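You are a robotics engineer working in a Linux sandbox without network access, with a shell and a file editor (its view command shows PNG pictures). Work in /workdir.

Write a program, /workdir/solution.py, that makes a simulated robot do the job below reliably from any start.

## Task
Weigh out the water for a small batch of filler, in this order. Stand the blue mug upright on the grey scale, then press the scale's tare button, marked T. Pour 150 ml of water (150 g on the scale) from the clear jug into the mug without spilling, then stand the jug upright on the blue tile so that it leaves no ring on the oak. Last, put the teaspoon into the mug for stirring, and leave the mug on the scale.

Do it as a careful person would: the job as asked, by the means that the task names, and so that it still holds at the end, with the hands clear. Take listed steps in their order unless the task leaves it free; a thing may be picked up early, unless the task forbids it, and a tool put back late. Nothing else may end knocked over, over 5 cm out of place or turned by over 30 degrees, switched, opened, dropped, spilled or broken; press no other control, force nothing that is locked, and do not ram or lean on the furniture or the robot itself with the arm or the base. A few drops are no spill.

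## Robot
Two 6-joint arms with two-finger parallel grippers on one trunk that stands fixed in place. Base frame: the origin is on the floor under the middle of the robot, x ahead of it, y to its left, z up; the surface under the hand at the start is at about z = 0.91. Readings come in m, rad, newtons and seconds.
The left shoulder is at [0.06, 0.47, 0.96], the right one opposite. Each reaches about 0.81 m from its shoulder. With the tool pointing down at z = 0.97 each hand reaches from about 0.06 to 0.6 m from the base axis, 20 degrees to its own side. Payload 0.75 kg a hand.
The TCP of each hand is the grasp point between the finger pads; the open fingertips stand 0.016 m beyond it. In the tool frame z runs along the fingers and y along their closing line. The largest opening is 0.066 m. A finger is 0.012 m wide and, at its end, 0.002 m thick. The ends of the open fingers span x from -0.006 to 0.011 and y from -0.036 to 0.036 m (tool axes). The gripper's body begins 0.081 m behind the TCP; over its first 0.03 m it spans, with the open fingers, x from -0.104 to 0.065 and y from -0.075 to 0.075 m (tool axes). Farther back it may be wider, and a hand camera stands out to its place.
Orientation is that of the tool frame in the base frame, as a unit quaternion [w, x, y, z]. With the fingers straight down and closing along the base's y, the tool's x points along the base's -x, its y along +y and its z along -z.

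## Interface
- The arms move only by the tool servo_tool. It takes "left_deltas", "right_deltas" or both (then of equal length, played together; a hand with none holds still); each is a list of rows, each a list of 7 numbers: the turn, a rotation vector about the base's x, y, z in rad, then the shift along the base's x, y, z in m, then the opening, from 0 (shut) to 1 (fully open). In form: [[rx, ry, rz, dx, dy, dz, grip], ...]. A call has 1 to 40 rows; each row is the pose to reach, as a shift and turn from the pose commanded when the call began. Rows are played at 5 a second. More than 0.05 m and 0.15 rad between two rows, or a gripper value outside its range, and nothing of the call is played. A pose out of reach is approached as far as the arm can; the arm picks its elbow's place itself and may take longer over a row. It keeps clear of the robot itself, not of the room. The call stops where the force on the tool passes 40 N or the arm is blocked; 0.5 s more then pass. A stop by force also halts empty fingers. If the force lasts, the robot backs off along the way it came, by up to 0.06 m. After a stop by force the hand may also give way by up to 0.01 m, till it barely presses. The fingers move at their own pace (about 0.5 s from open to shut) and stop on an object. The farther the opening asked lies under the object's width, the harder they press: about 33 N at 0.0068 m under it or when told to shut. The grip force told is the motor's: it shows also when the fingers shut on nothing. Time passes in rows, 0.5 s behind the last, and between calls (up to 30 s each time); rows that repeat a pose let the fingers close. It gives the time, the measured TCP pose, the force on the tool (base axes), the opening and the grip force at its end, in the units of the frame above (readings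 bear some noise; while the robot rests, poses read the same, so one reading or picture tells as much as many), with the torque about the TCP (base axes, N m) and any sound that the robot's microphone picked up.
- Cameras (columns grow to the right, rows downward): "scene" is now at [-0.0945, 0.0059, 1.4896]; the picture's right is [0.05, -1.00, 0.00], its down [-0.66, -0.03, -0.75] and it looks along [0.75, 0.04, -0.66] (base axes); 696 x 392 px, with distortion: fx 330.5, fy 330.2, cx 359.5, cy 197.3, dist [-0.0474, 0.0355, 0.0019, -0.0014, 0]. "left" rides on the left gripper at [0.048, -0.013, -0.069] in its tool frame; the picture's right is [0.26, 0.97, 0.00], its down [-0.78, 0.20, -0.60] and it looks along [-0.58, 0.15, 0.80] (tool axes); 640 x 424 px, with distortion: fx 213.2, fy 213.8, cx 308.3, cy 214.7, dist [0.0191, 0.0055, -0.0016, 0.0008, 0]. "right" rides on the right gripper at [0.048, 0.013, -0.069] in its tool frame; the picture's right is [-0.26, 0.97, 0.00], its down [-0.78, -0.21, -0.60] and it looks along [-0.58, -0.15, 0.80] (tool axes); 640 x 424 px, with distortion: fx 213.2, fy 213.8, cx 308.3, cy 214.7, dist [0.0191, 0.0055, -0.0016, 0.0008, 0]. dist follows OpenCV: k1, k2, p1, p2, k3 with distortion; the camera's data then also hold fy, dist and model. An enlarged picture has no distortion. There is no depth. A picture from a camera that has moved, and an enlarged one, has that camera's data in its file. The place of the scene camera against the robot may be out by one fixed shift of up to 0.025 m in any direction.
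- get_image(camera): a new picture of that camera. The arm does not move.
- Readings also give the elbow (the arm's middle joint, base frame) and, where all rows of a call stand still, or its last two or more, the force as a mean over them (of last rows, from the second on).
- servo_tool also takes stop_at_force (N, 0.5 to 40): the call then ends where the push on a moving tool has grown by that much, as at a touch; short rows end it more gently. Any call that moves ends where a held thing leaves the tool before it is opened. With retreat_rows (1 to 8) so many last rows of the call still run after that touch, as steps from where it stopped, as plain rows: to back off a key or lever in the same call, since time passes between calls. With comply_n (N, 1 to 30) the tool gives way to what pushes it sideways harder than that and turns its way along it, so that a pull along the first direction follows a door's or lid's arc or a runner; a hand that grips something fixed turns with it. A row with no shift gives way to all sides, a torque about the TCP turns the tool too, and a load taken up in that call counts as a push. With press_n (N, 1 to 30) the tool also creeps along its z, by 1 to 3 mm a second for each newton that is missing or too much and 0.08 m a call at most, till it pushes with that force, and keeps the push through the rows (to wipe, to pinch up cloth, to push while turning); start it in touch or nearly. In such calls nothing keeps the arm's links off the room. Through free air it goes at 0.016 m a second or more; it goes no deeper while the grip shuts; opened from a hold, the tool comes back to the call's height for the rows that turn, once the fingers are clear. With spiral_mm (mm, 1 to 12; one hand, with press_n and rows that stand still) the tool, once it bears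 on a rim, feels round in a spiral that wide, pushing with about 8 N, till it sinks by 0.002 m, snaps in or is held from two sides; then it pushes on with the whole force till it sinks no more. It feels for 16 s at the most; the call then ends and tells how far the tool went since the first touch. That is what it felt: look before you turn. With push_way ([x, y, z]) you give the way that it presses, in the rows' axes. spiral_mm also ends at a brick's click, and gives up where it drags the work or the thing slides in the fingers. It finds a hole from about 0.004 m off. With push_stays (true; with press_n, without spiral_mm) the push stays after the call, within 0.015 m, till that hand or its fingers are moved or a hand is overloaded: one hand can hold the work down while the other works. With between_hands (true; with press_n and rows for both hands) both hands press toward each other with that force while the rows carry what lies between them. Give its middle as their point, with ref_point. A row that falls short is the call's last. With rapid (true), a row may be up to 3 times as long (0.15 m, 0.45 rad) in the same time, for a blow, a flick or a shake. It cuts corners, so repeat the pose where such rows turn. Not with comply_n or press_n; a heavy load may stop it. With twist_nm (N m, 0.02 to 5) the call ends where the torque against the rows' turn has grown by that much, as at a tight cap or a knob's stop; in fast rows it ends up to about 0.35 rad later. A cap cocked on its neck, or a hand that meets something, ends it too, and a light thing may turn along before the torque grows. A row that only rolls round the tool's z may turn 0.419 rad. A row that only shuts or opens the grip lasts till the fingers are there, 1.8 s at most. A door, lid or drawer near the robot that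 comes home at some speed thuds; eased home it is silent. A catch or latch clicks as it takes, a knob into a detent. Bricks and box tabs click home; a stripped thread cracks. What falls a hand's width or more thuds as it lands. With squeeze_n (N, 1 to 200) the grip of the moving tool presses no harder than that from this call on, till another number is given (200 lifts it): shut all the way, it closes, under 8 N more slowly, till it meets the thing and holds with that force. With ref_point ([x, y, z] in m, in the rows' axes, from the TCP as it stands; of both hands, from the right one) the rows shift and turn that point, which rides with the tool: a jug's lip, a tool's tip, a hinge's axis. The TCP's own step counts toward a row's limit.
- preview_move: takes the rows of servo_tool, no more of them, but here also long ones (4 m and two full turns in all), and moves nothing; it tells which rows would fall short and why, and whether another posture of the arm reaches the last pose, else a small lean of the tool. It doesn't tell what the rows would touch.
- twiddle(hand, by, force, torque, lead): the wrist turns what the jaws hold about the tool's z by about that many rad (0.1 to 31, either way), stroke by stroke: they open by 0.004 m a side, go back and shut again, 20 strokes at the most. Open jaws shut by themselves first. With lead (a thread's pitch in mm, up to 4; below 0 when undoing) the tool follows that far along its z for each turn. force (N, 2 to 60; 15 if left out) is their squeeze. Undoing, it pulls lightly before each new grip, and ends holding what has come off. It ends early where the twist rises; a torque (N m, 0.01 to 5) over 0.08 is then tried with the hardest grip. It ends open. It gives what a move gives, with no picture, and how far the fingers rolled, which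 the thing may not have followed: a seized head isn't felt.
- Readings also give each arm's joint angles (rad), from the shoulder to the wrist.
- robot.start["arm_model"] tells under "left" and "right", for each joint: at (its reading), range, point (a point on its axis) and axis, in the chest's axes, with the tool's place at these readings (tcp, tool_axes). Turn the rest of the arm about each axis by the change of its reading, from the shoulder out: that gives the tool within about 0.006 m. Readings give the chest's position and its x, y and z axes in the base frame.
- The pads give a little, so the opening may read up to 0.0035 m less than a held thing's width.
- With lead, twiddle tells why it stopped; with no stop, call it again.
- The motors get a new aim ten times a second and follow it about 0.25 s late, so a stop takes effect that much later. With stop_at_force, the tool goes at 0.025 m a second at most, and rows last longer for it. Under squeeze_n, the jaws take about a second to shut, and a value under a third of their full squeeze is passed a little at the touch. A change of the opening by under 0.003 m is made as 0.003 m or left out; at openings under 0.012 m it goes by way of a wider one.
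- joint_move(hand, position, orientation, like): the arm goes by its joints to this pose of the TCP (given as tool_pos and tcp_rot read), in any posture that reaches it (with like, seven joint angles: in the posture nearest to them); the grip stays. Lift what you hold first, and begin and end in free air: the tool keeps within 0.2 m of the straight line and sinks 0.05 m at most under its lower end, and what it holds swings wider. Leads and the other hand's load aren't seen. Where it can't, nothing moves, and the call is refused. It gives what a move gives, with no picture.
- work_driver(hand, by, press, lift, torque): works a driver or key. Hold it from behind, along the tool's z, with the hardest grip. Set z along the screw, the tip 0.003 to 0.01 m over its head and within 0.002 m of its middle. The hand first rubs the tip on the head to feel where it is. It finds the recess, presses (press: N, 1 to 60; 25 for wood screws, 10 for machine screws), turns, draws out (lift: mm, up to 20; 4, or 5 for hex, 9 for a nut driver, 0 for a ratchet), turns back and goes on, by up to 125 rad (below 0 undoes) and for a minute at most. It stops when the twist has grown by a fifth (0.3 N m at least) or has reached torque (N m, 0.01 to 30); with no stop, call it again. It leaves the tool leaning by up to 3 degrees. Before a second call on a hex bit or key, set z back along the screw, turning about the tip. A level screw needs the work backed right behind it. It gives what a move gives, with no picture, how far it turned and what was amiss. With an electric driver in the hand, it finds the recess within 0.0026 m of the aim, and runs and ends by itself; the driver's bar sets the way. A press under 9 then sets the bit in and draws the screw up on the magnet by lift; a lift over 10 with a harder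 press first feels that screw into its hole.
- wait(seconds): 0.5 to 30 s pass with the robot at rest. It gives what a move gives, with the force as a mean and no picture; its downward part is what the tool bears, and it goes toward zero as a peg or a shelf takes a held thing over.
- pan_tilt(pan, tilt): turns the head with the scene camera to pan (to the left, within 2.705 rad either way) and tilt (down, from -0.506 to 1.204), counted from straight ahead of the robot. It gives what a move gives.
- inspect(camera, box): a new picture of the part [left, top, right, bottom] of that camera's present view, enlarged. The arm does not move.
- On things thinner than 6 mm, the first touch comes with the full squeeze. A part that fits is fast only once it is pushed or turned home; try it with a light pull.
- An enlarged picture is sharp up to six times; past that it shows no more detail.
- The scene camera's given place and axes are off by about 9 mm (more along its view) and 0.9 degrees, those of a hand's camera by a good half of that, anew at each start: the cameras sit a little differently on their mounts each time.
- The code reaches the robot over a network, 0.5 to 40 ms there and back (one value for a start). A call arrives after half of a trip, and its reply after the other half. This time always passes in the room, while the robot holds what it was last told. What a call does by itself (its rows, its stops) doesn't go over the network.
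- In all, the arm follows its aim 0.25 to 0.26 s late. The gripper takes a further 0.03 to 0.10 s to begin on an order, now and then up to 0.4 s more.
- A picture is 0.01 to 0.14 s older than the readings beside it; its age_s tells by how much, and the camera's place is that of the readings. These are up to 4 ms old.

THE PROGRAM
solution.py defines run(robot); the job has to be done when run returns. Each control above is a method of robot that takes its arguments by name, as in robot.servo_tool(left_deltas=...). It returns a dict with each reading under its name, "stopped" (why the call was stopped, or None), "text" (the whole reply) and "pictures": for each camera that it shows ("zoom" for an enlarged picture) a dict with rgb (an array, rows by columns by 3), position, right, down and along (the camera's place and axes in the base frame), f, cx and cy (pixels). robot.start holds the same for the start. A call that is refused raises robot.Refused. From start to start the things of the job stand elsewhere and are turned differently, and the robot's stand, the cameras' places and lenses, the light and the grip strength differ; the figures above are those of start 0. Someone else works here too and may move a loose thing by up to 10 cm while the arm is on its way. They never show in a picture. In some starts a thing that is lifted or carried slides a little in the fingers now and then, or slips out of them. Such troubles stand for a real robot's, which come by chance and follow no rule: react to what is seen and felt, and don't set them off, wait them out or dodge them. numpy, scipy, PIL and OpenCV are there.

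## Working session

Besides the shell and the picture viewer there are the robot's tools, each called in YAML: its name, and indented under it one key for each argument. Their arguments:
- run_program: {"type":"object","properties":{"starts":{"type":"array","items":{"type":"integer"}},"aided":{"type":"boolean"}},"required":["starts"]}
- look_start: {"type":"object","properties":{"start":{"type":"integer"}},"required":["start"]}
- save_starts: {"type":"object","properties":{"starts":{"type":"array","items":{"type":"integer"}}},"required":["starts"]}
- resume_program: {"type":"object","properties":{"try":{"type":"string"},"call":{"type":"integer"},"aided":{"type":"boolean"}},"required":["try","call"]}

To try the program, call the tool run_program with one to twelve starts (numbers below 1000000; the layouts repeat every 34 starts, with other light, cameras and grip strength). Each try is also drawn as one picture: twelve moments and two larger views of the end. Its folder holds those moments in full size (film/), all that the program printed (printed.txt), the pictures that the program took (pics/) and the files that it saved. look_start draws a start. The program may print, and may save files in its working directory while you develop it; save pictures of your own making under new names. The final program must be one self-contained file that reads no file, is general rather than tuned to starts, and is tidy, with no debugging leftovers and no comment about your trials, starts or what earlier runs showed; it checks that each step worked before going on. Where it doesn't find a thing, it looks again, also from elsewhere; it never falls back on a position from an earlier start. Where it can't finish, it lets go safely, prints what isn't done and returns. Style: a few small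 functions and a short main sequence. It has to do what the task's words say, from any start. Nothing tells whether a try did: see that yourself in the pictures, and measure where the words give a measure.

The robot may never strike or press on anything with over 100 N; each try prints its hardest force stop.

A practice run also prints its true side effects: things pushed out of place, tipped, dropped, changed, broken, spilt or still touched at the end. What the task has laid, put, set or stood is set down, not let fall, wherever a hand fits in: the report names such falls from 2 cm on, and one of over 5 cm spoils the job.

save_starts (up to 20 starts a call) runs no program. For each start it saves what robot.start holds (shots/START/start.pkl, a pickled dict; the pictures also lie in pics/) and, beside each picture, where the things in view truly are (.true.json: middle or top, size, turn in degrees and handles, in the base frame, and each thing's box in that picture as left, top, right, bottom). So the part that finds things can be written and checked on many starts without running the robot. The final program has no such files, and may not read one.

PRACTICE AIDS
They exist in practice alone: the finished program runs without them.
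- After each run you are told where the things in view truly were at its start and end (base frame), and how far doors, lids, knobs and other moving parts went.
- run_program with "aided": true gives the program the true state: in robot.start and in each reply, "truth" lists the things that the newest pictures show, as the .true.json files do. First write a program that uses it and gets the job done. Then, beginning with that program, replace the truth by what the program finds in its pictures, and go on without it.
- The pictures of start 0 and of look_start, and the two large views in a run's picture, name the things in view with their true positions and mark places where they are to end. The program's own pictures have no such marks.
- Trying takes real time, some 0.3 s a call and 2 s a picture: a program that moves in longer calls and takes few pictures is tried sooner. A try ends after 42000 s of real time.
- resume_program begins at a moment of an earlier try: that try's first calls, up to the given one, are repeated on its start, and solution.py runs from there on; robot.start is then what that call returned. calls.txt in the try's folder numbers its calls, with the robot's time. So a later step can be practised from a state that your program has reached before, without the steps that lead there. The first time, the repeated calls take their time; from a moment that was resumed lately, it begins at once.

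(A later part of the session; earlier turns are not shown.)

```bash
cd /workdir && cat parts/p6.py
```

```text
# ------------------------------------------------------------------------------------- planning
# An option is a triple of margin (m of room and reach to spare), merit and plan.

def best(options, what):
    """The plan with the highest score among those that have a margin at all."""
    margin, _, plan = top(options)
    if margin < 0:
        raise Trouble(f'there is no way to {what}')
    return plan


def top(options):
    """The option with the highest score. Beyond 0.018 m more margin counts less."""
    return max((option for option in options if option[0] > 0.002), default=(-1, 0, None),
               key=lambda option: option[0] + option[1] - 0.5 * max(option[0] - 0.018, 0))


def grasps(name, kind):
    """Ways to hold a thing, in its own frame: (tool pose, opening to come with, merit)."""
    if kind == 'handle':
        # The fingers hold best where they cross the handle's upper corner.
        x, z, flattest = dict(mug=(0.067, 0.072, 0.6), jug=(0.077, 0.098, 0.3))[name]
        return [(tool((0.044, 0, z - (x - 0.044) * np.tan(pitch)), np.pi, pitch), 0.06, -0.004 - 0.14 * (pitch - 0.75) ** 2)
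                for pitch in np.arange(flattest, 0.91, 0.15)]
    if kind == 'stem':
        return [(tool((-0.03, 0, 0.001), turn, pitch), 0.03, -0.02 * abs(pitch - 1.5))
                for turn, pitch in grid((0, np.pi), (1.0, 1.2, 1.4, 1.57, 1.75))]
    return [(rot('z', angle) @ tool((0.0365, way * 0.011 / np.tan(pitch), HEIGHT[name] - 0.022), way * np.pi / 2, pitch),
             0.03, -0.2 * min(pitch - 1.25, 0) ** 2)
            for angle, way, pitch in grid(np.linspace(1.25, TURN - 1.25, 13), (-1, 1),
                                          (0.9, 1.05, 1.2, 1.45) if kind == 'rim' else [0.75])]


def backed(pose, distance):
    """The pose from which the tool comes in: back along its fingers and up."""
    way = np.array([0, 0, 1]) - pose[:3, 2]
    return shift(*(distance * way / size(way))) @ pose


def hover(pose):
    """The pose from which the hand's camera has a good look at what the tool is to meet."""
    return shift(z=0.012) @ pose @ shift(z=-0.095)


def outward(arm, pose):
    return heading(pose[:3, 3] - SHOULDER[arm.side])


def pick_room(arm, name, place, grasp, opening):
    pose, things = place @ grasp, {**arm.table.things, name: place}
    touched = (name, 'table', 'scale') if place[2, 3] > TABLE + 0.012 else (name, 'table')
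    return arm.room([pose, backed(pose, 0.035), hover(pose), shift(z=0.028) @ pose], things, opening, touched)


def grips(arms, name, kinds, uses):
    """Options to take a thing so that each use, which gives options for an arm and a hold, has room too."""
    for arm, kind in product(arms, kinds):
        for grasp, opening, merit in grasps(name, kind):
            margin = pick_room(arm, name, arm.table.things[name], grasp, opening)
            for use in uses if margin > 0.002 else ():
                later, worth, _ = top(use(arm, inv(grasp)))
                margin, merit = min(margin, later), merit + worth
            yield margin, merit, (arm, grasp, opening)


def placings(arm, name, hold, places, support):
    """Options to stand a vessel at one of these places, each a pair of pose and merit."""
    things = arm.table.things
    start = arm.pose() if arm.load else things[name] @ inv(hold)
    for place, merit in places:
        pose = place @ inv(hold)
        sweep = abs(gap(start, pose)[5])
        if sweep < 2.6 and arm.ease([pose]) > 0.002:
            way = [start] + between(start, shift(z=0.03) @ pose, 0.2, 0.5)
            if np.abs(np.diff([solve(arm.side, pose) for pose in way], axis=0)).max() < 1.5:
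                margin = arm.room([pose, shift(z=0.028) @ pose], things, 0.03, (support, 'table'), name, hold)
                yield min(margin, arm.ease(way[1:])), merit - 0.002 * sweep, place


def scale_places(arm, hold):
    """Options to stand the mug on the scale: near its middle, in reach of both arms, the handle off the controls."""
    scale = arm.table.things['scale']

    def cost(spot, weight=0):
        left, right = (size((put(scale, spot) - SHOULDER[side])[:2]) for side in ('left', 'right'))
        return size(spot[:2] - [0, 0.012]) + 4 * max(left - 0.73, 0) + weight * max(right - 0.63, 0)

    def merit(place):
        off_controls = size(put(place, [0.07, 0, 0]) - np.array([BUTTON, DISPLAY])).min()
        return 0.2 * min(off_controls - 0.1, 0) - 0.15 * cost(place[:3, 3])

    spots = grid(np.arange(-6, 7) * 0.007, np.arange(-4, 8) * 0.007, [HEIGHT['scale']])
    spots = spots[size(spots - BUTTON) > 0.085]
    spots = {tuple(min(spots, key=lambda spot: cost(spot, weight))) for weight in (0, 3)}
    places = [shift(*spot) @ rot('z', yaw) for spot in spots for yaw in np.arange(0, TURN, TURN / 24)]
    return placings(arm, 'mug', hold, [(scale @ place, merit(place)) for place in places], 'scale')


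def tile_places(arm, hold):
    """Options to stand the jug on the tile."""
    tile = arm.table.things['tile']
    places = [(flat(*put(tile, [along, 0, 0])[:2], outward(arm, tile) + np.pi + swing, TABLE + HEIGHT['tile']),
               -0.3 * abs(along) - 0.005 * abs(swing)) for along, swing in grid(np.arange(-2, 3) * 0.012, np.arange(-5, 6) * 0.2)]
    return placings(arm, 'jug', hold, places, 'tile')


def handy_places(arm, name):
    """Places near a vessel's own where its handle is easy to take, with merits, the best first."""
    pose, places = arm.table.things[name], []
    grasp, opening, _ = grasps(name, 'handle')[0]
    for pull, aside, swing in grid((-0.025, 0, 0.03, 0.07, 0.12), (-0.03, 0, 0.03), np.arange(-6, 7) * 0.25):
        place = flat(*pose[:2, 3], outward(arm, pose) + np.pi, pose[2, 3]) @ shift(pull, aside) @ rot('z', swing)
        room = pick_room(arm, name, place, grasp, opening)
        if place[0, 3] > WORKTOP[0][0] + 0.07:
            places.append((place, max(room, -0.02) - 0.004 * abs(swing) - 0.1 * np.hypot(pull, aside)))
    return sorted(places, key=lambda entry: -entry[1])


def presses(arms, things):
    """Options to press the tare button with the lowest corner of the shut fingers."""
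    button = things['scale'] @ shift(*BUTTON)
    for arm, swing, pitch, roll in product(arms, np.arange(-4, 5) * 0.3, np.arange(0.65, 1.6, 0.13), (0, -0.7, 0.7)):
        pose = tool(button[:3, 3], outward(arm, button) + swing, pitch, roll)
        pose = pose @ shift(*(np.tanh(4 * pose[2, :2]) * [0.004, 0.002]))
        margin = arm.room([pose, backed(pose, 0.05)], things, 0, ('scale', 'table'))
        yield margin, 0.012 * pitch - 0.003 * abs(roll), (arm, pose)


def pouring(arm, way, lip, tilt):
    """The jug's pose, tilted toward the heading way over the part of its rim at the angle lip from its handle."""
    mug = arm.table.things['mug']
    toward = SHOULDER[arm.side][:2] - mug[:2, 3]
    aim = mug[:2, 3] + toward / size(toward) * np.clip(size(toward) - 0.78, 0, 0.007)
    back = np.interp(tilt, [0, 0.6, 0.85], [0.062, 0.017, 0.003])
    steep = max(tilt, 0.6)
    over = (0.016 + (RADIUS['mug'] - min(back, 0.017)) * np.cos(steep)) / np.sin(steep)
    return (flat(*aim, way, mug[2, 3] + HEIGHT['mug'] + over) @ shift(-back) @ rot('y', tilt)
            @ shift(-0.039, 0, -HEIGHT['jug']) @ rot('z', -lip))


def pour_poses(arm, way, lip, hold):
    return [pouring(arm, way, lip, tilt) @ inv(hold) for tilt in (0, 0.3, 0.6, 0.85, 1.1, 1.4)]


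def apart(balls, others):
    return (size(balls[:, None, :3] - others[:, :3]) - balls[:, 3:] - others[:, 3]).min()


def swept(arm, hold, poses):
    """Balls round an arm and the jug in its hand, over these poses of the tool."""
    jug = [np.c_[put(pose @ hold, grid([0], [0], (0.02, 0.06, 0.1))), np.full(3, 0.047)] for pose in poses]
    return np.vstack(jug + [arm.balls(pose, 0.01) for pose in poses])


def sight(things, camera, balls):
    """By how much, up to 0.015 m, the lines from a camera to the display pass the things and these balls."""
    points = np.linspace(display_corners(things['scale']), camera[:3, 3], 50).reshape(-1, 3)
    lines = np.c_[points, np.zeros(len(points))]
    return min(clearance(lines, without(things, 'scale', 'jug')), apart(lines, balls), 0.015)


def pours(arm, hold):
    """Options to pour from the jug: way, lip, and whether the head camera sees the display meanwhile."""
    things = arm.table.things
    for swing, lip in grid(np.arange(-6, 7) * 0.2, (-2.1, -1.85, -1.57, -1.3, 1.3, 1.57, 1.85, 2.1)):
        way = outward(arm, things['mug']) + swing + np.pi + lip
        poses = pour_poses(arm, way, lip, hold)
        if arm.ease(poses) > 0.002 and np.abs(np.diff([solve(arm.side, pose) for pose in poses], axis=0)).max() < 1.0:
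            jug = np.vstack([put(pose @ hold, SKIN['jug']) for pose in poses])
            if clearance(np.c_[jug, np.zeros(len(jug))], dict(mug=things['mug'])) > 0.009:
                seen = max(sight(things, arm.table.wide.camera, swept(arm, hold, poses[2:])), 0)
                merit = 2 * seen - 0.01 * abs(abs(lip) - 1.57) - 0.003 * abs(swing)
                yield arm.room(poses, things, 0.01, ('mug',), 'jug', hold), merit, (way, lip, seen > 0.005)


def lookouts(arm, busy):
    """Options to watch the scale's display with a free hand, clear of the balls that the other one sweeps."""
    things = arm.table.things
    display = things['scale'] @ shift(*DISPLAY)
    for swing, pitch, distance in grid(np.arange(-4, 5) * 0.3, (0.6, 0.8, 1.0, 1.2), (0.17, 0.22, 0.28)):
        pose = tool(display[:3, 3], outward(arm, display) + swing, pitch) @ shift(z=-distance)
        if arm.ease([pose]) > 0.002:
            margin = min(arm.room([pose], things, WIDEST), apart(arm.balls(pose, WIDEST), busy) - 0.02)
            merit = 3 * sight(things, pose @ arm.mount, busy) - 0.02 * arm.table.blind(pose @ arm.mount)
            yield margin, merit - 0.003 * abs(swing) - 0.01 * abs(pitch - 0.9), pose


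def watched_pours(arm):
    """Options to pour from the jug as it is held: way, lip and, if the other hand must watch, what it has to avoid."""
    table = arm.table
    for margin, merit, (way, lip, seen) in pours(arm, arm.hold):
        if seen and not table.blind(table.wide.camera):
            yield margin, merit + 0.05, (way, lip, None)
        elif margin > 0.002:
            busy = swept(arm, arm.hold, pour_poses(arm, way, lip, arm.hold) + [arm.pose()])
            room, worth, _ = top(lookouts(arm.other(), busy))
            yield margin, merit + max(room + worth, 0) / 2, (way, lip, busy if room > 0 else None)


def dips(arm, hold):
    """Options to hold the spoon upright in the mug, its bowl just over the bottom."""
    things = arm.table.things
    mug = things['mug']
    for swing, lean in grid(np.arange(-4, 5) * 0.25, (-0.24, -0.12, 0, 0.12, 0.24)):
        spoon = (flat(*mug[:2, 3], outward(arm, mug) + swing, mug[2, 3] + 0.055) @ rot('y', np.pi / 2 + lean)
                 @ rot('x', np.pi) @ shift(-0.03, 0, -0.008))
        pose = spoon @ inv(hold)
        poses = [pose, shift(z=0.05) @ pose, shift(z=0.11) @ pose, backed(pose, 0.05)]
        fingers = clearance(arm.balls(pose, 0.02)[:8], dict(mug=mug))
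        margin = min(arm.room(poses, things, 0.02, ('mug', 'scale'), 'spoon', hold), fingers + 0.01)
        yield margin, -0.003 * abs(swing) - 0.01 * abs(lean), pose
```

```bash
cd /workdir && cat parts/p7.py
```

```text
# ------------------------------------------------------------------------------------- handling

def look_round(arm):
    """Bring a free hand to two views of the table and yield at each."""
    side = np.sign(SHOULDER[arm.side][1])
    ahead = outward(arm, arm.table.things.get('scale', flat(0.55, 0, 0)))
    arm.opening = WIDEST
    for swing in (0.0, 0.5 * side):
        arm.travel(tool(put(flat(*SHOULDER[arm.side][:2], ahead - swing / 2), [0.42, 0, 0.225]), ahead + swing, 1.15), 0.02)
        yield arm.look()


def seek(table, name):
    """Look for a thing near its last place, else anywhere, else with the hands' cameras; True if it was found."""
    if name in table.things and table.update(name) or table.search(name, table):
        return True
    for arm in table.arms:
        if not arm.load:
            found = any(table.search(name, arm) for _ in look_round(arm))
            arm.park()
            if found:
                return True
    return False


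def find(table, name):
    if not seek(table, name):
        raise Trouble(f'the {name} was not found')


def confirm(arm, name):
    """With the hand close to a thing, make sure that it is still where the map has it."""
    pose = arm.table.things[name]
    views = [arm.table.zoom(hull_of(name, pose, 0.045), name), arm.look()]
    shares = [(view, share) for view in views for share in [match(view, name, pose)] if share is not None]
    faint = shares and np.mean([share for _, share in shares + shares[:1]]) < 0.3
    if faint or any(share < 0.55 and strayed(view, name, pose, share) for view, share in shares[:1]):
        raise Trouble(f'the {name} is no longer where it was')
    return views


def take(arm, name, grasp, opening):
    """Close in on a thing, grip it and lift it."""
    things, pose = arm.table.things, arm.table.things[name] @ grasp
    arm.opening = opening
    arm.travel(hover(pose))
    views = confirm(arm, name)
    if name in HANDLE:
        turned = spin(views, name, things[name], 0.09)
        if abs(gap(things[name], turned)[5]) > 0.16:
            things[name] = turned
            raise Trouble(f'the handle of the {name} points elsewhere')
    arm.follow([backed(pose, 0.035)], 0.01)
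    confirm(arm, name)
    if name == 'spoon':
        arm.descend(pose)
        arm.relax()
        arm.grip(opening)
    else:
        arm.follow([pose], 0.01)
    confirm(arm, name)
    arm.grip(0)
    if not 0.001 < arm.width() < 0.018:
        arm.grip(opening)
        raise Trouble(f'the {arm.side} hand has missed the {name}')
    arm.home = things.pop(name)
    arm.load, arm.hold = name, inv(grasp) if name == 'spoon' else inv(arm.pose()) @ arm.home
    arm.hoist()
    if name in RADIUS and (arm.pose() @ arm.hold)[2, 2] < np.cos(0.4):
        raise Slid(f'the {name} hangs askew in the {arm.side} hand')


def release(arm, opening):
    arm.load = None
    arm.relax()
    arm.grip(opening)
    arm.follow([backed(arm.pose(), 0.075)], 0.01, 0.03)


def set_down(arm, place, support=None, within=None):
    """Stand the load at a place and let go; given a distance within, set it again where it is farther off."""
    table, name = arm.table, arm.load
    arm.travel(shift(z=0.02) @ place @ inv(arm.hold))
    if support:
        confirm(arm, support)
    if arm.track() > 0.012:
        arm.travel(shift(z=0.02) @ place @ inv(arm.hold))
    for again in (True, True, False):
        arm.descend(place @ inv(arm.hold))
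        if not (again and within) or abs((arm.pose() @ arm.hold)[2, 3] - place[2, 3]) > 0.008:
            break
        view = table.zoom(hull_of(name, place, 0.04))
        seen, share = refine(view, name, place, [0.006, 0.006, 0, 0.04, 0.04, 0.05], [7, 4, 3, 2, 2])
        if share < 0.4 or size((seen - place)[:2, 3]) < within:
            break
        arm.hold = inv(arm.pose()) @ seen
        arm.relax()
        arm.follow([shift(z=0.016) @ arm.pose()], 0.008, 0.006)
    table.things[name] = place
    release(arm, 0.036)


def turn_handle(table, name):
    """Lift a vessel by its rim and set it down again with its handle toward the nearer arm."""
    arm = min(table.arms, key=lambda arm: size(table.things[name][:3, 3] - SHOULDER[arm.side]))
    places = handy_places(arm, name)
    change = gap(table.things[name], places[0][0])
    if size(change[:3]) < 0.02 and size(change[3:]) < 0.3:
        return

    def turnings(arm, hold):
        return islice((entry for entry in placings(arm, name, hold, places, 'table') if entry[0] > 0.002), 6)

    plan = top(grips([arm], name, ['rim', 'far rim'], [turnings]))[2]
    if plan:
        take(arm, name, *plan[1:])
        set_down(arm, best(turnings(arm, arm.hold), f'turn the {name}'))
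        arm.park()
        find(table, name)


def fetch(table, name, kinds, uses):
    """Get a thing into a hand, held in one of these ways so that it can be put to these uses. Gives the arm."""
    for arm in table.arms:
        if arm.load == name:
            return arm
    find(table, name)
    options = list(grips(table.arms, name, kinds, uses))
    if name in HANDLE and top(options)[0] < 0.01:
        turn_handle(table, name)
        options = grips(table.arms, name, kinds, uses)
    arm, grasp, opening = best(options, f'take the {name}')
    take(arm, name, grasp, opening)
    return arm


def read_scale(table, eyes, clearness=0.78):
    """The grams on the display, read by the first eye that can; that eye is put first."""
    scale, cameras = table.things['scale'], []
    for eye in list(eyes):
        view = eye.zoom(display_corners(scale, 0.016), finest=2500)
        share, grams = read_display(view, scale)
        if share > clearness and grams > table.grams - 8:
            eyes.sort(key=lambda other: other is not eye)
            return grams
        cameras.append(view.camera[:3, 3])
    table.blind_spots += cameras
    raise Trouble("the scale can't be read")


def watch(arm, busy):
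    """Bring a free hand to where its camera sees the display well, clear of these balls. Gives the reading."""
    arm.opening = WIDEST
    for clearness in (0.88, 0.86, 0.83, 0.78):
        arm.travel(best(lookouts(arm, busy), 'see the display'), 0.02)
        arm.look()
        with suppress(Trouble):
            return read_scale(arm.table, [arm], clearness)
    raise Trouble("the scale can't be read")


def weigh(table):
    """Read the scale while both hands are free and parked, by a hand's camera if the head can't."""
    with suppress(Trouble):
        return read_scale(table, [table])
    arm = max(table.arms, key=lambda arm: sum(top(lookouts(arm, arm.other().balls()))[:2]))
    grams = watch(arm, arm.other().balls())
    arm.park()
    return grams


def stream(arm, pose_at, tilt, eyes):
    """Tilt the jug on steadily and tip it back just in time. Gives the steepest tilt.

    The flow is kept brisk to the end, since a slow one runs down the outside of the jug.
    """
    table, before, pause = arm.table, arm.table.grams, np.inf
    pace = np.clip((TARGET - before) / 15, 0.5, 1)
    try:
        while pause > 0.92:
            tilt += pace * TILT_STEP
            if tilt > 1.6:
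                raise Trouble('the jug has run dry')
            arm.play([arm.joints_for(pose_at(tilt))])
            if pause == np.inf:
                arm.settle(0.005)
            table.grams = read_scale(table, eyes)
            if table.grams > before + 1:
                pause = ((TARGET - table.grams) / pace - AFTERFLOW) / EBB
        time.sleep(max(pause, 0))
    finally:
        if arm.load:
            arm.play([arm.joints_for(pose_at(tilt - back)) for back in (0.11, 0.2)])
    return tilt


# ---------------------------------------------------------------------------------------- steps

def survey(table):
    """find the things"""
    for arm in table.arms:
        arm.park()
    table.face()
    for name in ('scale', 'mug', 'jug', 'tile'):
        find(table, name)
        if name in ('scale', 'tile') and table.views:
            table.level()
    table.search('cup', table)
    table.search('spoon', table)
    for arm in table.arms:
        list(look_round(arm))
        arm.park()


def stand_mug(table):
    """stand the mug on the scale"""
    find(table, 'scale')
    if not stands_on(table, 'mug'):
        arm = fetch(table, 'mug', ['rim', 'handle'], [scale_places])
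        set_down(arm, best(scale_places(arm, arm.hold), 'reach the scale'), 'scale')
        arm.park()
    if not stands_on(table, 'mug'):
        raise Trouble('the mug is not on the scale')


def stands_on(table, name, inset=0.029):
    """True if a vessel's middle lies over its base, at least this far from the edge."""
    find(table, name)
    return lies_on(BASE[name], table.things[BASE[name]], table.things[name][:3, 3], inset)


def tare(table):
    """tare the scale"""
    stand_mug(table)
    for push in (2.5, 5, 9):
        arm, pose = best(presses(table.arms, table.things), 'press the tare button')
        arm.opening = 0
        arm.travel(backed(pose, 0.05))
        confirm(arm, 'scale')
        arm.follow([shift(z=0.014) @ pose])
        confirm(arm, 'scale')
        arm.descend(pose, push)
        arm.follow([shift(z=0.02) @ pose, backed(pose, 0.07)], within=0.03)
        arm.park()
        if weigh(table) == 0:
            return
    raise Trouble('the scale does not show zero')


def pour(table):
    """pour the water"""
    find(table, 'mug')
    arm = fetch(table, 'jug', ['handle'], [pours, tile_places])
    find(table, 'mug')
    way, lip, busy = best(watched_pours(arm), 'pour')
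    eyes, steepest = [table, arm], 0.6

    def pose_at(tilt):
        return pouring(arm, way, lip, tilt) @ inv(arm.hold)

    if busy is not None:
        watch(arm.other(), busy)
        eyes.insert(0, arm.other())
    arm.travel(pose_at(0))
    confirm(arm, 'mug')
    arm.check_hold()
    try:
        arm.follow([pose_at(tilt) for tilt in (0.2, 0.4, 0.55)], 0.012)
        table.grams, table.wet = read_scale(table, eyes), True
        while table.grams < TARGET - 5:
            arm.check_hold()
            arm.follow([pose_at(max(steepest - 0.12, 0.6))], 0.012, 0.003)
            steepest = stream(arm, pose_at, max(steepest - 0.1, 0.6), eyes)
            table.reply = table.robot.wait(seconds=1.5)
            table.grams = read_scale(table, eyes)
    finally:
        if arm.load:
            tilt = np.arccos(min((arm.pose() @ arm.hold)[2, 2], 1))
            arm.follow([pose_at(tilt * k) for k in (0.8, 0.6, 0.4, 0.2, 0)], within=0.01)
    if busy is not None:
        arm.other().park()


def stand_jug(table):
    """stand the jug on the tile"""
    find(table, 'tile')
    allowance = np.zeros(2)
    for _ in range(3):
        if 'jug' in table.things and stands_on(table, 'jug', 0.0325):
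            return
        arm = fetch(table, 'jug', ['handle'], [tile_places])
        place = best(tile_places(arm, arm.hold), 'reach the tile')
        set_down(arm, shift(*allowance) @ place, 'tile', 0.0025)
        arm.park()
        find(table, 'jug')
        allowance = np.clip(allowance + 0.6 * (place - table.things['jug'])[:2, 3], -0.005, 0.005)
    if not stands_on(table, 'jug'):
        raise Trouble('the jug is not on the tile')


def add_spoon(table):
    """put the teaspoon into the mug"""
    find(table, 'mug')
    if 'spoon' not in table.things and bears_spoon(table) and not seek(table, 'spoon'):
        return
    arm = fetch(table, 'spoon', ['stem'], [dips])
    for _ in range(3):
        pose = best(dips(arm, arm.hold), 'reach into the mug')
        arm.travel(shift(z=0.11) @ pose)
        confirm(arm, 'mug')
        if arm.track() < 0.005:
            break
    try:
        for height in (0.11, 0.085, 0.06, 0.03, 0):
            arm.follow([shift(z=height) @ pose], 0.008, 0.004)
    except Trouble:
        arm.follow([shift(z=0.11) @ pose], 0.01, 0.02)
        raise
    release(arm, 0.024)
    arm.park()
    if not (bears_spoon(table) and stands_on(table, 'mug')):
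        raise Trouble('the spoon is not in the mug')


def bears_spoon(table):
    return weigh(table) > table.grams + 12


def put_back(arm):
    """Stand the load where it came from; a wet jug goes on the tile."""
    arm.track()
    arm.hoist()
    if arm.load == 'jug' and arm.table.wet:
        set_down(arm, best(tile_places(arm, arm.hold), 'reach the tile'), 'tile', 0.0025)
    else:
        set_down(arm, arm.home)


def recover(table, trouble):
    """Put back what is held, but for a wet jug that sits firmly, clear the hands away and map the table anew."""
    for arm in table.arms:
        if arm.load and (isinstance(trouble, Slid) or not (arm.load == 'jug' and table.wet)):
            put_back(arm)
        elif not arm.load and arm.pose()[2, 3] < TABLE + 0.2:
            release(arm, max(arm.opening, 0.03))
        if not arm.load:
            arm.park()
    for name in list(table.things):
        if not table.update(name):
            table.search(name, table)


def let_go(arm):
    """Put down what is still held, in its place if there is a way and else right below, and clear the hand away."""
    for _ in range(3):
        with suppress(Exception):
            if arm.load:
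                put_back(arm)
    with suppress(Exception):
        if arm.load:
            arm.descend(shift(z=-arm.headroom()) @ arm.pose())
    with suppress(Exception):
        if arm.pose()[2, 3] < TABLE + 0.2 and not (arm.load and arm.headroom() > 0.02):
            release(arm, 0.036)
        arm.park()


def attempt(step, table):
    """Try a step a few times; True once it is done."""
    last = None
    for _ in range(8):
        try:
            if last:
                recover(table, last)
            step(table)
            return True
        except Exception as trouble:
            print(f'Trying to {step.__doc__}: {trouble}.')
            last = trouble
    return False


def run(robot):
    table = Table(robot)
    for side in ('left', 'right'):
        Arm(robot, side, table)
    steps = [survey, stand_mug, tare, pour, stand_jug, add_spoon]
    while steps and attempt(steps[0], table):
        del steps[0]
    if steps:
        for arm in table.arms:
            let_go(arm)
        print('Not done:', '; '.join(step.__doc__ for step in steps))
    else:
        print(f'Done, with {table.grams} g of water in the mug.')
```

```bash
cd /workdir && cat parts/p4.py && sed -n 130,244p parts/p3.py
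```

```text
# ------------------------------------------------------------------------------------- the arms
# The joints are: turn and lean of the shoulder, bend of the elbow, and twist, bend and roll of the wrist.

SHOULDER = dict(left=np.array([0.06, 0.47, 0.96]), right=np.array([0.06, -0.47, 0.96]))
UPPER_ARM, FOREARM, HAND = 0.3058, 0.3, 0.1997
LOWEST, HIGHEST = np.array([[-1.9, -1.3, 0.0, -2.6, 0.15, -3.0], [1.9, 1.38, 2.6, 2.6, 2.17, 3.0]])
REACH = 0.6
FRICTION = np.array([0.003, 0.013, 0.009, 0.004, 0.004, 0.003])
STIFFNESS = np.array([80, 80, 80, 40, 40, 40])
WIDEST = 0.066
TIP = shift(0.0025, 0, 0.016)
GRIPPER = np.array([[0, y, -0.098, 0.024] for y in (-0.055, -0.02, 0.02, 0.055)]
                   + [[0.048, y, -0.075, 0.019] for y in (-0.013, 0.013)]
                   + [[-0.045, 0, -0.11, 0.03], [-0.08, 0, -0.112, 0.036], [0, 0, -0.14, 0.04], [0, 0, -0.2, 0.045]])
FINGER = np.array([[0.0025, 0.002, 0.011, 0.006], [0.0025, 0.005, -0.005, 0.01], [0.0025, 0.009, -0.028, 0.016],
                   [0.0025, 0.012, -0.058, 0.022]])
# Upright solids: middle along the thing's x, half length, half width, rounding, top.
SOLIDS = dict(mug=[(0, 0, 0, 0.039, 0.095), (0.055, 0.015, 0, 0.008, 0.085)],
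              jug=[(0, 0, 0, 0.042, 0.12), (0.06, 0.018, 0, 0.007, 0.11)], cup=[(0, 0, 0, 0.046, 0.115)],
              scale=[(0, 0.065, 0.09, 0.02, 0.019)], tile=[(0, 0.075, 0.0375, 0, 0.008)],
              spoon=[(0, 0.06, 0, 0.013, 0.013)], trunk=[(0, 0, 0.05, 0.15, 0.8)])


def links(side, joints):
    """The poses of elbow, wrist and tool."""
    turn, lean, bend, twist, tip, roll = joints
    elbow = shift(*SHOULDER[side]) @ rot('z', turn) @ rot('y', lean) @ shift(z=UPPER_ARM)
    wrist = elbow @ rot('y', bend) @ shift(z=FOREARM)
    return elbow, wrist, wrist @ rot('z', twist) @ rot('y', tip) @ rot('z', roll) @ shift(z=HAND)


def wrist_of(side, pose):
    return put(pose, [0, 0, -HAND]) - SHOULDER[side]


def solve(side, pose, reach=UPPER_ARM + FOREARM):
    """The joints for a pose of the tool, or for the nearest that keeps the wrist within reach."""
    wrist = wrist_of(side, pose)
    stretch = min(size(wrist), reach) ** 2 - UPPER_ARM ** 2 - FOREARM ** 2
    bend = np.arccos(np.clip(stretch / (2 * UPPER_ARM * FOREARM), -1, 1))
    lean = heading([wrist[2], size(wrist[:2])]) - heading([UPPER_ARM + FOREARM * np.cos(bend), FOREARM * np.sin(bend)])
    rest = (rot('z', heading(wrist)) @ rot('y', lean + bend)).T @ pose
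    return np.array([heading(wrist), lean, bend, heading(rest[:, 2]), np.arccos(np.clip(rest[2, 2], -1, 1)),
                     heading([-rest[2, 0], rest[2, 1]])])


def levers(side, joints):
    """The Jacobian of the tool's pose."""
    elbow, wrist, pose = links(side, joints)
    axes = np.array([[0, 0, 1], elbow[:3, 1], elbow[:3, 1], wrist[:3, 2], (wrist @ rot('z', joints[3]))[:3, 1], pose[:3, 2]])
    arms = pose[:3, 3] - np.array([SHOULDER[side]] * 2 + [elbow[:3, 3]] + [wrist[:3, 3]] * 3)
    return np.vstack([np.cross(axes, arms).T, axes.T])


def tool(point, azimuth, pitch, roll=0.0):
    """The tool with its fingertips at a point, pitched down; unrolled, its camera is underneath."""
    return shift(*point) @ rot('z', azimuth) @ rot('y', np.pi / 2 + pitch) @ rot('z', roll) @ inv(TIP)


def between(start, end, step=0.02, turn=0.08):
    """Poses on the straight way from start to end."""
    way = gap(start, end)
    count = int(max(size(way[:3]) / step, size(way[3:]) / turn)) + 1
    return [nudge(start, way * (k + 1) / count) for k in range(count)]


def finger_edges(opening):
    lines = []
    for side in (-1, 1):
        def spot(across, back, out=0.0):
            return [0.0025 + across, side * (opening / 2 + out + 0.041 * back), 0.016 - back]

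        lines += [np.linspace(spot(-0.0057, 0.003), spot(-0.017, 0.05), 14), np.linspace(spot(-0.003, 0), spot(0.003, 0), 6),
                  np.linspace(spot(0.006, 0.004, 0.0022), spot(0.0146, 0.04, 0.0127), 12)]
        lines += [np.linspace(spot(k * 0.001, 0.024), spot(k * 0.0072, 0.048), 7) for k in (-1, 1)]
    return curves(*lines)


def clearance(balls, things):
    """The least distance from balls (x, y, z, radius) to the things."""
    least = np.inf
    for name, pose in things.items():
        x, y, z = ((balls[:, :3] - pose[:3, 3]) @ pose[:3, :3]).T
        for middle, length, width, rounding, top in SOLIDS[name]:
            aside = np.hypot(np.maximum(np.abs(x - middle) - length, 0), np.maximum(np.abs(y) - width, 0)) - rounding
            outside = np.hypot(np.maximum(aside, 0), np.maximum(z - top, 0))
            least = min(least, (outside + np.minimum(np.maximum(aside, z - top), 0) - balls[:, 3]).min())
    return least


class Drift:
    """How far a hand's true pose in the map lies from its reading: a Gaussian process over the joints."""
    SPREAD = np.r_[0.015, 0.025, 0.025, 0.035, 0.035, 0.045, 0.022, 0.016, 0.008, 0.002, 0.002, 0.002]

    def __init__(self, side):
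        self.side, self.seen, self.weights, self.gram = side, [], None, None

    def causes(self, joints):
        """What joint offsets, a shift of the map and a shift of the tool would do to the pose."""
        shifts = np.vstack([np.c_[np.eye(3), links(self.side, joints)[2][:3, :3]], np.zeros((3, 6))])
        return np.c_[levers(self.side, joints), shifts] * self.SPREAD

    def kernel(self, joints, others):
        causes, local = self.causes(joints), np.diag([0.004] * 3 + [0.009] * 3) ** 2
        return np.hstack([causes @ theirs.T + local * np.exp(-size(joints - other) ** 2) for other, theirs, *_ in others])

    def add(self, joints, error, covariance):
        self.seen.append((joints, self.causes(joints), error, covariance))
        self.gram = np.vstack([self.kernel(entry[0], self.seen) for entry in self.seen])
        self.gram += block_diag(*[entry[3] for entry in self.seen])
        self.weights = np.linalg.solve(self.gram, np.concatenate([entry[2] for entry in self.seen]))

    def mean(self, joints):
        return self.kernel(joints, self.seen) @ self.weights if self.seen else np.zeros(6)

    def covariance(self, joints):
        prior = self.kernel(joints, [(joints, self.causes(joints))]) + np.diag([0.0015] * 3 + [0.005] * 3) ** 2
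        if not self.seen:
            return prior
        shared = self.kernel(joints, self.seen)
        return prior - shared @ np.linalg.solve(self.gram, shared.T)


def find_mount(view, opening):
    """Where a hand's camera truly sits on the tool, from the fingers in its picture."""
    edges, steps = finger_edges(opening), grid(*[np.arange(-9, 10) * 0.001] * 3, *[[0]] * 3)
    rough = steps[view.agreement(*view.trace(edges - steps[:, None])).argmax()]
    step, share, *_ = fit_edges([view], lambda x, _: (nudge(view.camera, x), edges), [0.004] * 3 + [0.002] * 3,
                                [5, 3, 2, 2], rough)
    return nudge(view.camera, step) if share > 0.5 else view.camera


def map_edges(things, camera):
    """The edges of the mapped things that a camera can see."""
    parts = []
    for name, pose in things.items():
        edges = edges_of(name, pose, camera)
        for other in RADIUS.keys() & things.keys() - {name}:
            edges[hidden_by(other, things[other], edges[:, :3], camera[:3, 3], 0.003), 2] = 10
        parts.append(edges)
    return np.vstack(parts)


def register(views, things, pivot, covariance):
    """Move the things as one, turning about the pivot, until they match the pictures.

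    Gives that motion, its covariance, and the number of edge points that match.
    """
    random, root, elite = np.random.default_rng(0), np.linalg.cholesky(covariance), np.zeros((1, 6))
    for count, width, blur in ((4000, 1.1, 4), (2000, 0.3, 3), (1500, 0.15, 2), (1000, 0.07, 1.2)):
        tries = np.vstack([elite, random.choice(elite, count) + width * random.normal(size=(count, 6))])
        steps, scores = tries @ root.T, -0.002 * size(tries) ** 2
        for view in views:
            edges = map_edges(things, view.camera)
            edges = edges[(edges[:, 2] < 5) & (put(inv(view.camera), edges[:, :3])[:, 2] > 0.03)][::2]
            if len(edges):
                local = np.c_[edges[:, :3] - pivot, edges[:, 3:]].reshape(-1, 3)
                edges = (local @ Rotation.from_rotvec(-steps[:, 3:]).as_matrix()).reshape(len(tries), -1, 6)
                edges[..., :3] += pivot + steps[:, None, :3]
                scores += view.agreement(*view.trace(edges), blur)
        elite = tries[np.argsort(-scores)[:count // 100]]

    def motion(x):
        return nudge(shift(*pivot), root @ x) @ shift(*-pivot)

    def model(x, i):
        camera = inv(motion(x)) @ views[i].camera
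        return camera, map_edges(things, camera)

    x, share, matches, left = fit_edges(views, model, [2.0] * 6, [4, 3, 3, 2, 2], elite[0])
    return motion(x), root @ left @ root.T, matches * (share > 0.3)
    """The share of the display's ink that the best reading explains, and that reading in grams."""
    grey, readings = cv2.GaussianBlur(view.rgb.mean(2, dtype=np.float32) + 1, (0, 0), 0.5), []
    glyphs = [cv2.GaussianBlur(glyph, (0, 0), 0.7, borderType=cv2.BORDER_CONSTANT) for glyph in GLYPHS]
    for count, cell in ((1, 0.000757), (2, 0.000757), (3, 0.000695)):
        spots = np.dstack(np.meshgrid(np.arange(104) - 51.5, 26.5 - np.arange(54), 0)) * cell + DISPLAY
        face = view.sample(grey, view.project(put(scale, spots)))
        ink = 1 - face / cv2.morphologyEx(face, cv2.MORPH_CLOSE, np.ones((9, 9)))
        ink /= np.percentile(ink[14:-14, 14:-14], 96) + 1e-3
        gains = np.array([2 * cv2.matchTemplate(ink, glyph, cv2.TM_CCORR) - np.sum(glyph ** 2) for glyph in glyphs])
        first = 25 - 8 * count
        digits = np.array([gains[:10, :, first + 16 * k:][..., :29] for k in range(count)])
        gain = digits.max(1).sum(0) + gains[10, :, first + 16 * count + 9:][:, :29]
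        row, column = np.unravel_index(gain.argmax(), gain.shape)
        share = gain.max() / (np.sum(ink[row:row + 26, column:column + 76] ** 2) + 1)
        readings.append((share, int(''.join(map(str, digits[:, :, row, column].argmax(1))))))
    return max(readings)


class Table:
    """The places of the things, as the head camera sees them, and the state of the work."""

    def __init__(self, robot):
        self.robot, self.things, self.views, self.arms = robot, {}, {}, []
        self.correction, self.wide, self.reply = np.eye(4), None, robot.start
        self.wet, self.grams, self.blind_spots = False, 0, []

    def blind(self, camera):
        """How often the display could not be read from about there."""
        return sum(size(spot - camera[:3, 3]) < 0.09 for spot in self.blind_spots)

    def face(self):
        self.robot.pan_tilt(pan=0.0, tilt=0.75)
        self.wide = View(self.robot.get_image(camera='scene')['pictures']['scene'])
        self.wide.camera = self.correction @ self.wide.camera
        self.wide.find_oak()

    def zoom(self, points, name=None, finest=950):
        """An enlarged picture of these points, in which all that may cover the named thing is masked."""
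        view = View(self.robot.inspect(camera='scene', box=self.wide.box_round(points))['pictures']['zoom'], finest)
        view.camera, view.oak = self.correction @ view.camera, self.wide.oak
        for other, pose in without(self.things, name).items():
            if name and other in RADIUS and size(pose[:2, 3]) < size(points.mean(0)[:2]) + 0.1:
                view.hide(hull_of(other, pose))
        if name == 'spoon':
            self.hide_scale_marks(view)
        for arm in self.arms:
            view.hide_balls(arm.balls())
            if name and arm.load not in (None, name):
                view.hide(hull_of(arm.load, arm.pose() @ arm.hold))
        return view

    def hide_scale_marks(self, view):
        """Mask the scale's rim and controls, which are as thin and shiny as the spoon."""
        marks = edges_of('scale', self.things['scale'], view.camera)[:, :3]
        view.hide_balls(np.c_[marks, np.full(len(marks), 0.005)])
        view.hide(display_corners(self.things['scale']))

    def search(self, name, eye):
        """Look for a thing all over the table, with the head or a hand as the eye; True if it was found."""
        overview = eye.zoom(grid(*zip(*WORKTOP), [TABLE, TABLE + 0.1]), name)
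        spots = grid(*[np.arange(*span, 0.005 if name == 'spoon' else 0.008) for span in zip(*WORKTOP)], [TABLE])
        spots = spots[overview.shows(overview.project(spots + [0, 0, HEIGHT[name] / 2]))]
        rivals = {other: pose for other, pose in without(self.things, name).items()
                  if BASE.get(name) != other and BASE.get(other) != name}
        for other, pose in rivals.items():
            overview.hide(hull_of(other, pose))
        if BASE.get(name) in self.things:
            spots[lies_on(BASE[name], self.things[BASE[name]], spots), 2] += HEIGHT[BASE[name]]
        found = []
        for score, rough in scan(overview, name, spots):
            view = eye.zoom(hull_of(name, rough, 0.05 if name in HANDLE else 0.02), name)
            pose, share = locate(view, name, rough, 0 if self.views else 0.03)
            if share > (0.6 if name == 'cup' else 0.36) and clearance(np.r_[pose[:3, 3], 0.01][None], rivals) > 0:
                found.append((score + share, pose, view))
        if found:
            _, self.things[name], view = max(found, key=lambda entry: entry[0])
            if eye is self:
                self.views.setdefault(name, view)
        return bool(found)

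    def update(self, name):
        """Find a thing again near where it was; True if it is there."""
        pose, margin = self.things[name], 0.05 if name in HANDLE else 0.02
        view = self.zoom(hull_of(name, pose, margin), name)
        if match(view, name, pose) is None:
            return True
        pose, share = refine(view, name, pose, [0.004, 0.004, 0, 0, 0, 0.04], [5, 3, 2, 2])
        elsewhere, better = locate(view, name, pose)
        if better > max(share + 0.1, 0.36):
            pose, share = locate(self.zoom(hull_of(name, elsewhere, margin), name), name, elsewhere)
        if share > 0.36:
            self.things[name] = pose
        return share > 0.36

    def level(self):
        """Correct the head camera's height and tilt so that the things have their known sizes."""
        names = [name for name in self.views if name not in ('cup', 'spoon')]
        views, pivot = [self.views[name] for name in names], shift(0.55, 0, TABLE)
        lift = np.mean([self.things[name][2, 3] for name in names]) - TABLE

        def change(x):
            return nudge(pivot, np.r_[0, 0, x[0] - lift, x[1:3], 0]) @ inv(pivot)

        def placed(x, i):
            return shift(*x[3 + 3 * i:5 + 3 * i], -lift) @ self.things[names[i]] @ rot('z', x[5 + 3 * i])

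        def model(x, i):
            camera = change(x) @ views[i].camera
            return camera, edges_of(names[i], placed(x, i), camera)

        x = fit_edges(views, model, [0.02, 0.015, 0.015] + [0.03, 0.03, 0.1] * len(names), [4, 3, 2, 2])[0]
        self.things.update({name: placed(x, i) for i, name in enumerate(names)})
        self.correction = change(x) @ self.correction
        for view in views + [self.wide]:
            view.camera = change(x) @ view.camera
```

```bash
cd /workdir && ls dev | tr '\n' ' ' && cat dev/dbg.py && cat dev/test_dry.py && ls runs | tail -15
```

```text
Z3.pkl __pycache__ build.sh corr.pkl dbg.py displays.pkl ed.py exp_pour.py fake.py hand.py kin.py lay.py lint.py lock looks.pkl m1.png m2.png maps.pkl models.py montage.py o_086_zoom.png o_107_zoom.png o_112_right.png o_120_right.png sol.py sol_v037.py spoons.pkl t1.py t10.py t11.py t12.py t13.py t14.py t15.py t16.py t17.py t18.py t19.py t2.py t20.py t21.py t22.py t23.py t24.py t25.py t26.py t27.py t28.py t29.py t3.py t30.py t31.py t32.py t33.py t34.py t35.py t36.py t37.py t38.py t4.py t40.py t41.py t42.py t43.py t44.py t45.py t46.py t47.py t48.py t49.py t5.py t50.py t51.py t52.py t53.py t54.py t55.py t56.py t57.py t58.py t6.py t7.py t8.py t9.py test_dry.py test_full.py test_mug.py test_pour.py vis.py which import sys; sys.path.insert(0,'/workdir/dev')
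import sol, numpy as np, cv2, pickle, time
T0=time.time()
from sol import *
np.set_printoptions(precision=1,suppress=True,linewidth=200)
N={'mug':'mug','scale':'batch scale','jug':'gauging jug','tile':'navy wall tile','spoon':'teaspoon'}
def tpose(t):
    c=np.array(t['centre']); yaw=np.radians(t['yaw']); off={'mug':0.019,'gauging jug':0.023}.get(t['name'],0)
    return flat(c[0]-off*np.cos(yaw),c[1]-off*np.sin(yaw),yaw,t['foot_top_z'][0])
def truths(robot): return {t['name']:t for t in robot.get_image(camera='scene').get('truth',[])}
def align(things,tr):
    ns=[n for n in('mug','scale','jug','tile') if N[n] in tr]
    A=np.array([things[n][:2,3] for n in ns]); B=np.array([tpose(tr[N[n]])[:2,3] for n in ns])
    a,b=A-A.mean(0),B-B.mean(0); th=np.arctan2((a[:,0]*b[:,1]-a[:,1]*b[:,0]).sum(),(a*b).sum())
    return shift(*B.mean(0))@rot('z',th)@shift(*-A.mean(0))
MID=dict(mug=[.019,0,.0475],jug=[.023,0,.06],spoon=[0,0,.007],scale=[0,0,.009],tile=[0,0,.004])
def compare(robot,A,name,P,tag=''):
    t=truths(robot).get(N[name])
    if t: P=A@P; print('   #',tag,name,'belief-truth',1000*(put(P,MID[name])-t['centre']),'yaw %.0f/%.0f tilt %.1f/%.0f'%(np.degrees(heading(P[:,0])),t['yaw'],np.degrees(np.arccos(min(1,P[2,2]))),t['tilt']))

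class Spy:
    """logs all calls into log.txt"""
    def __init__(s,robot,n=0):
        s.r,s.start,s.Refused,s.n,s.f=robot,robot.start,robot.Refused,n,open('log.txt','w',buffering=1)
    def note(s,*a): print('  ',*a,file=s.f)
    table=None
    def __getattr__(s,m):
        def call(**k):
            r=getattr(s.r,m)(**k); s.n+=1; line='%d %s'%(s.n,m)
            if 'time' in r: s.t=r['time']; line+=' t%.1f'%r['time']
            if 'camera' in k: line+=' '+k['camera']
            for side in('left','right'):
                if side+'_deltas' in k:
                    line+=' %s n%d p%s F%s w%.1f'%(side[0],len(k[side+'_deltas']),1000*np.array(r[side+'_tool_pos']),np.array(r[side+'_force']),1000*r[side+'_grip_width'])
            if m=='servo_tool' and 'truth' in r and getattr(s,'table',None):
                for a in s.table.arms:
                    t={t['name']:t for t in r['truth']}.get(N.get(a.load))
                    if t and a.side+'_deltas' in k:
                        P=shift(*r[a.side+'_tool_pos']); P[:3,:3]=Rotation.from_quat(np.roll(r[a.side+'_tcp_rot'],-1)).as_matrix()
                        line+=' H%s t%d f%d'%(np.round(1000*put(inv(P),t['centre'])).astype(int),t['tilt'],1000*t['foot_top_z'][0])
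            if r.get('stopped'): line+=' STOP '+str(r['stopped'])+' '+str([(k,v) for k,v in r.items() if 'sound' in k or 'grip_force' in k])
            for l in r.get('text','').split('\n'):
                if 'sound' in l or 'heard' in l: line+=' | '+l
            print(line,file=s.f); return r
        return call
def checkpoint(tag,table,extra=None):
    r=table.robot; objs=[table]+table.arms
    for o in objs: o.robot=None
    views,table.views=table.views,{k:None for k in table.views}; table.tried=None
    pickle.dump((table,extra,r.n),open('ck_%s.pkl'%tag,'wb')); table.views=views
    for o in objs: o.robot=r
    r.note('CHECKPOINT',tag,r.n)
def restore(path,robot):
    table,extra,n=pickle.load(open(path,'rb')); robot=Spy(robot,n)
    for o in [table]+table.arms: o.robot=robot
    return robot,table,extra
def overlay(view,items,fn,scale=1):
    im=cv2.resize(view.rgb,None,fx=scale,fy=scale)[...,::-1].copy()
    for (name,pose),c in zip(items,[(0,255,0),(0,0,255),(255,0,255),(0,255,255)]*3):
        e=edges_of(name,pose,view.camera); e=e[e[:,2]<5]
        for p in view.project(e[:,:3]): cv2.circle(im,(int((p[0]+.5)*scale),int((p[1]+.5)*scale)),1,c,-1)
    m=cv2.resize(view.mask,im.shape[1::-1],interpolation=0)>0; im[m]=im[m]*0.6+np.array([0,40,0])
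    cv2.imwrite(fn,im)

def instrument(robot,aided=False):
    """wrap sol's functions with notes; returns the Spy"""
    spy=robot if isinstance(robot,Spy) else Spy(robot); S={}
    def wrap(obj,name,show=None,before=False):
        f=getattr(obj,name)
        def g(*a,**k):
            if before: spy.note('>>',name,*[x for x in a if isinstance(x,str)])
            r=f(*a,**k)
            if show: spy.note('--',name,show(r,*a))
            return r
        g.__doc__=f.__doc__; setattr(obj,name,g)
    def xy(P): return '(%.0f %.0f %.0f y%.0f t%.0f)'%(*(1000*P[:3,3]),np.degrees(heading(P[:,0])),np.degrees(np.arccos(min(1,P[2,2]))))
    wrap(sol,'match',lambda r,v,n,p:'%s %s'%(n,r and round(r,2)))
    wrap(sol,'read_display',lambda r,*a:'%.2f %d'%r)
    wrap(sol,'register',lambda r,v,t,p,c:'%s n%d %s'%(list(t) if len(t)==1 else '',r[2],1000*gap(shift(*p),r[0]@shift(*p))))
    wrap(sol,'locate',lambda r,v,n,*a:'%s %s %.2f'%(n,xy(r[0]),r[1]))
    wrap(Table,'search',lambda r,t,n,e:'%s %s'%(n,r and xy(t.things[n])))
    wrap(Table,'update',lambda r,t,n:'%s %s %s'%(n,r,xy(t.things[n])))
    def tr(r,a):
        P=a.pose()@a.hold; o='%.0f '%(1000*r)+xy(P)
        if aided and 'A' in S:
            t=truths(spy).get(N[a.load]); P=S['A']@P
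            if t: o+=' ERR %s yaw %.0f tilt %.0f'%(1000*(put(P,MID[a.load])-t['centre']),t['yaw'],t['tilt'])
        return o
    wrap(Arm,'track',tr); wrap(Arm,'descend',lambda r,a,p,*_:1000*gap(p,a.pose()))
    for n in('take','set_down','release','put_back','recover','turn_handle','stream','weigh','watch'): wrap(sol,n,None,True)
    sp=sol.spin
    def spin(views,name,pose,*a):
        r=sp(views,name,pose,*a)
        if len(views)>1: pickle.dump((views,name,pose),open('spin_%d.pkl'%spy.n,'wb')); spy.note('-- spin',name,xy(pose),xy(r))
        return r
    sol.spin=spin
    at=sol.attempt
    def attempt(step,table):
        spy.note('== STEP',step.__doc__,'wall %.0f cpu %.0f'%(time.time()-T0,time.process_time()))
        if aided and 'A' not in S and len(table.things)>3: S['A']=align(table.things,truths(spy))
        spy.table=table; checkpoint(step.__name__,table); return at(step,table)
    sol.attempt=attempt
    return spy
def resume(robot,run,tag,aided=False):
    spy,table,_=restore('/workdir/runs/%s/ck_%s.pkl'%(run,tag),robot); instrument(spy,aided)
    steps=[survey,stand_mug,tare,pour,stand_jug,add_spoon]; steps=steps[[s.__name__ for s in steps].index(tag):]
    return table,steps
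def picture(path):
    import json
    d=json.load(open(path.replace('.png','.json'))); d=d.get('camera',d) if isinstance(d.get('camera'),dict) else d
    d['rgb']=cv2.imread(path)[...,::-1].copy()
    for k in('position','right','down','along','dist'):
        if k in d: d[k]=np.array(d[k])
    return d

def adopt(table,robot):
    for a in table.arms:
        table.reply=robot.start; a.sent=a.reading(); a.relax(); a.opening=a.width(); a.load=None
import sys; sys.path.insert(0,'/workdir/dev')
import dbg, sol
def run(robot):
    sol.TARGET=0
    sol.run(dbg.instrument(robot,'truth' in robot.start))
037_start80
037_start81
038_start76
039_start102
039_start103
039_start104
039_start105
039_start106
039_start107
039_start82
039_start83
039_start84
039_start85
039_start86
039_start87
```

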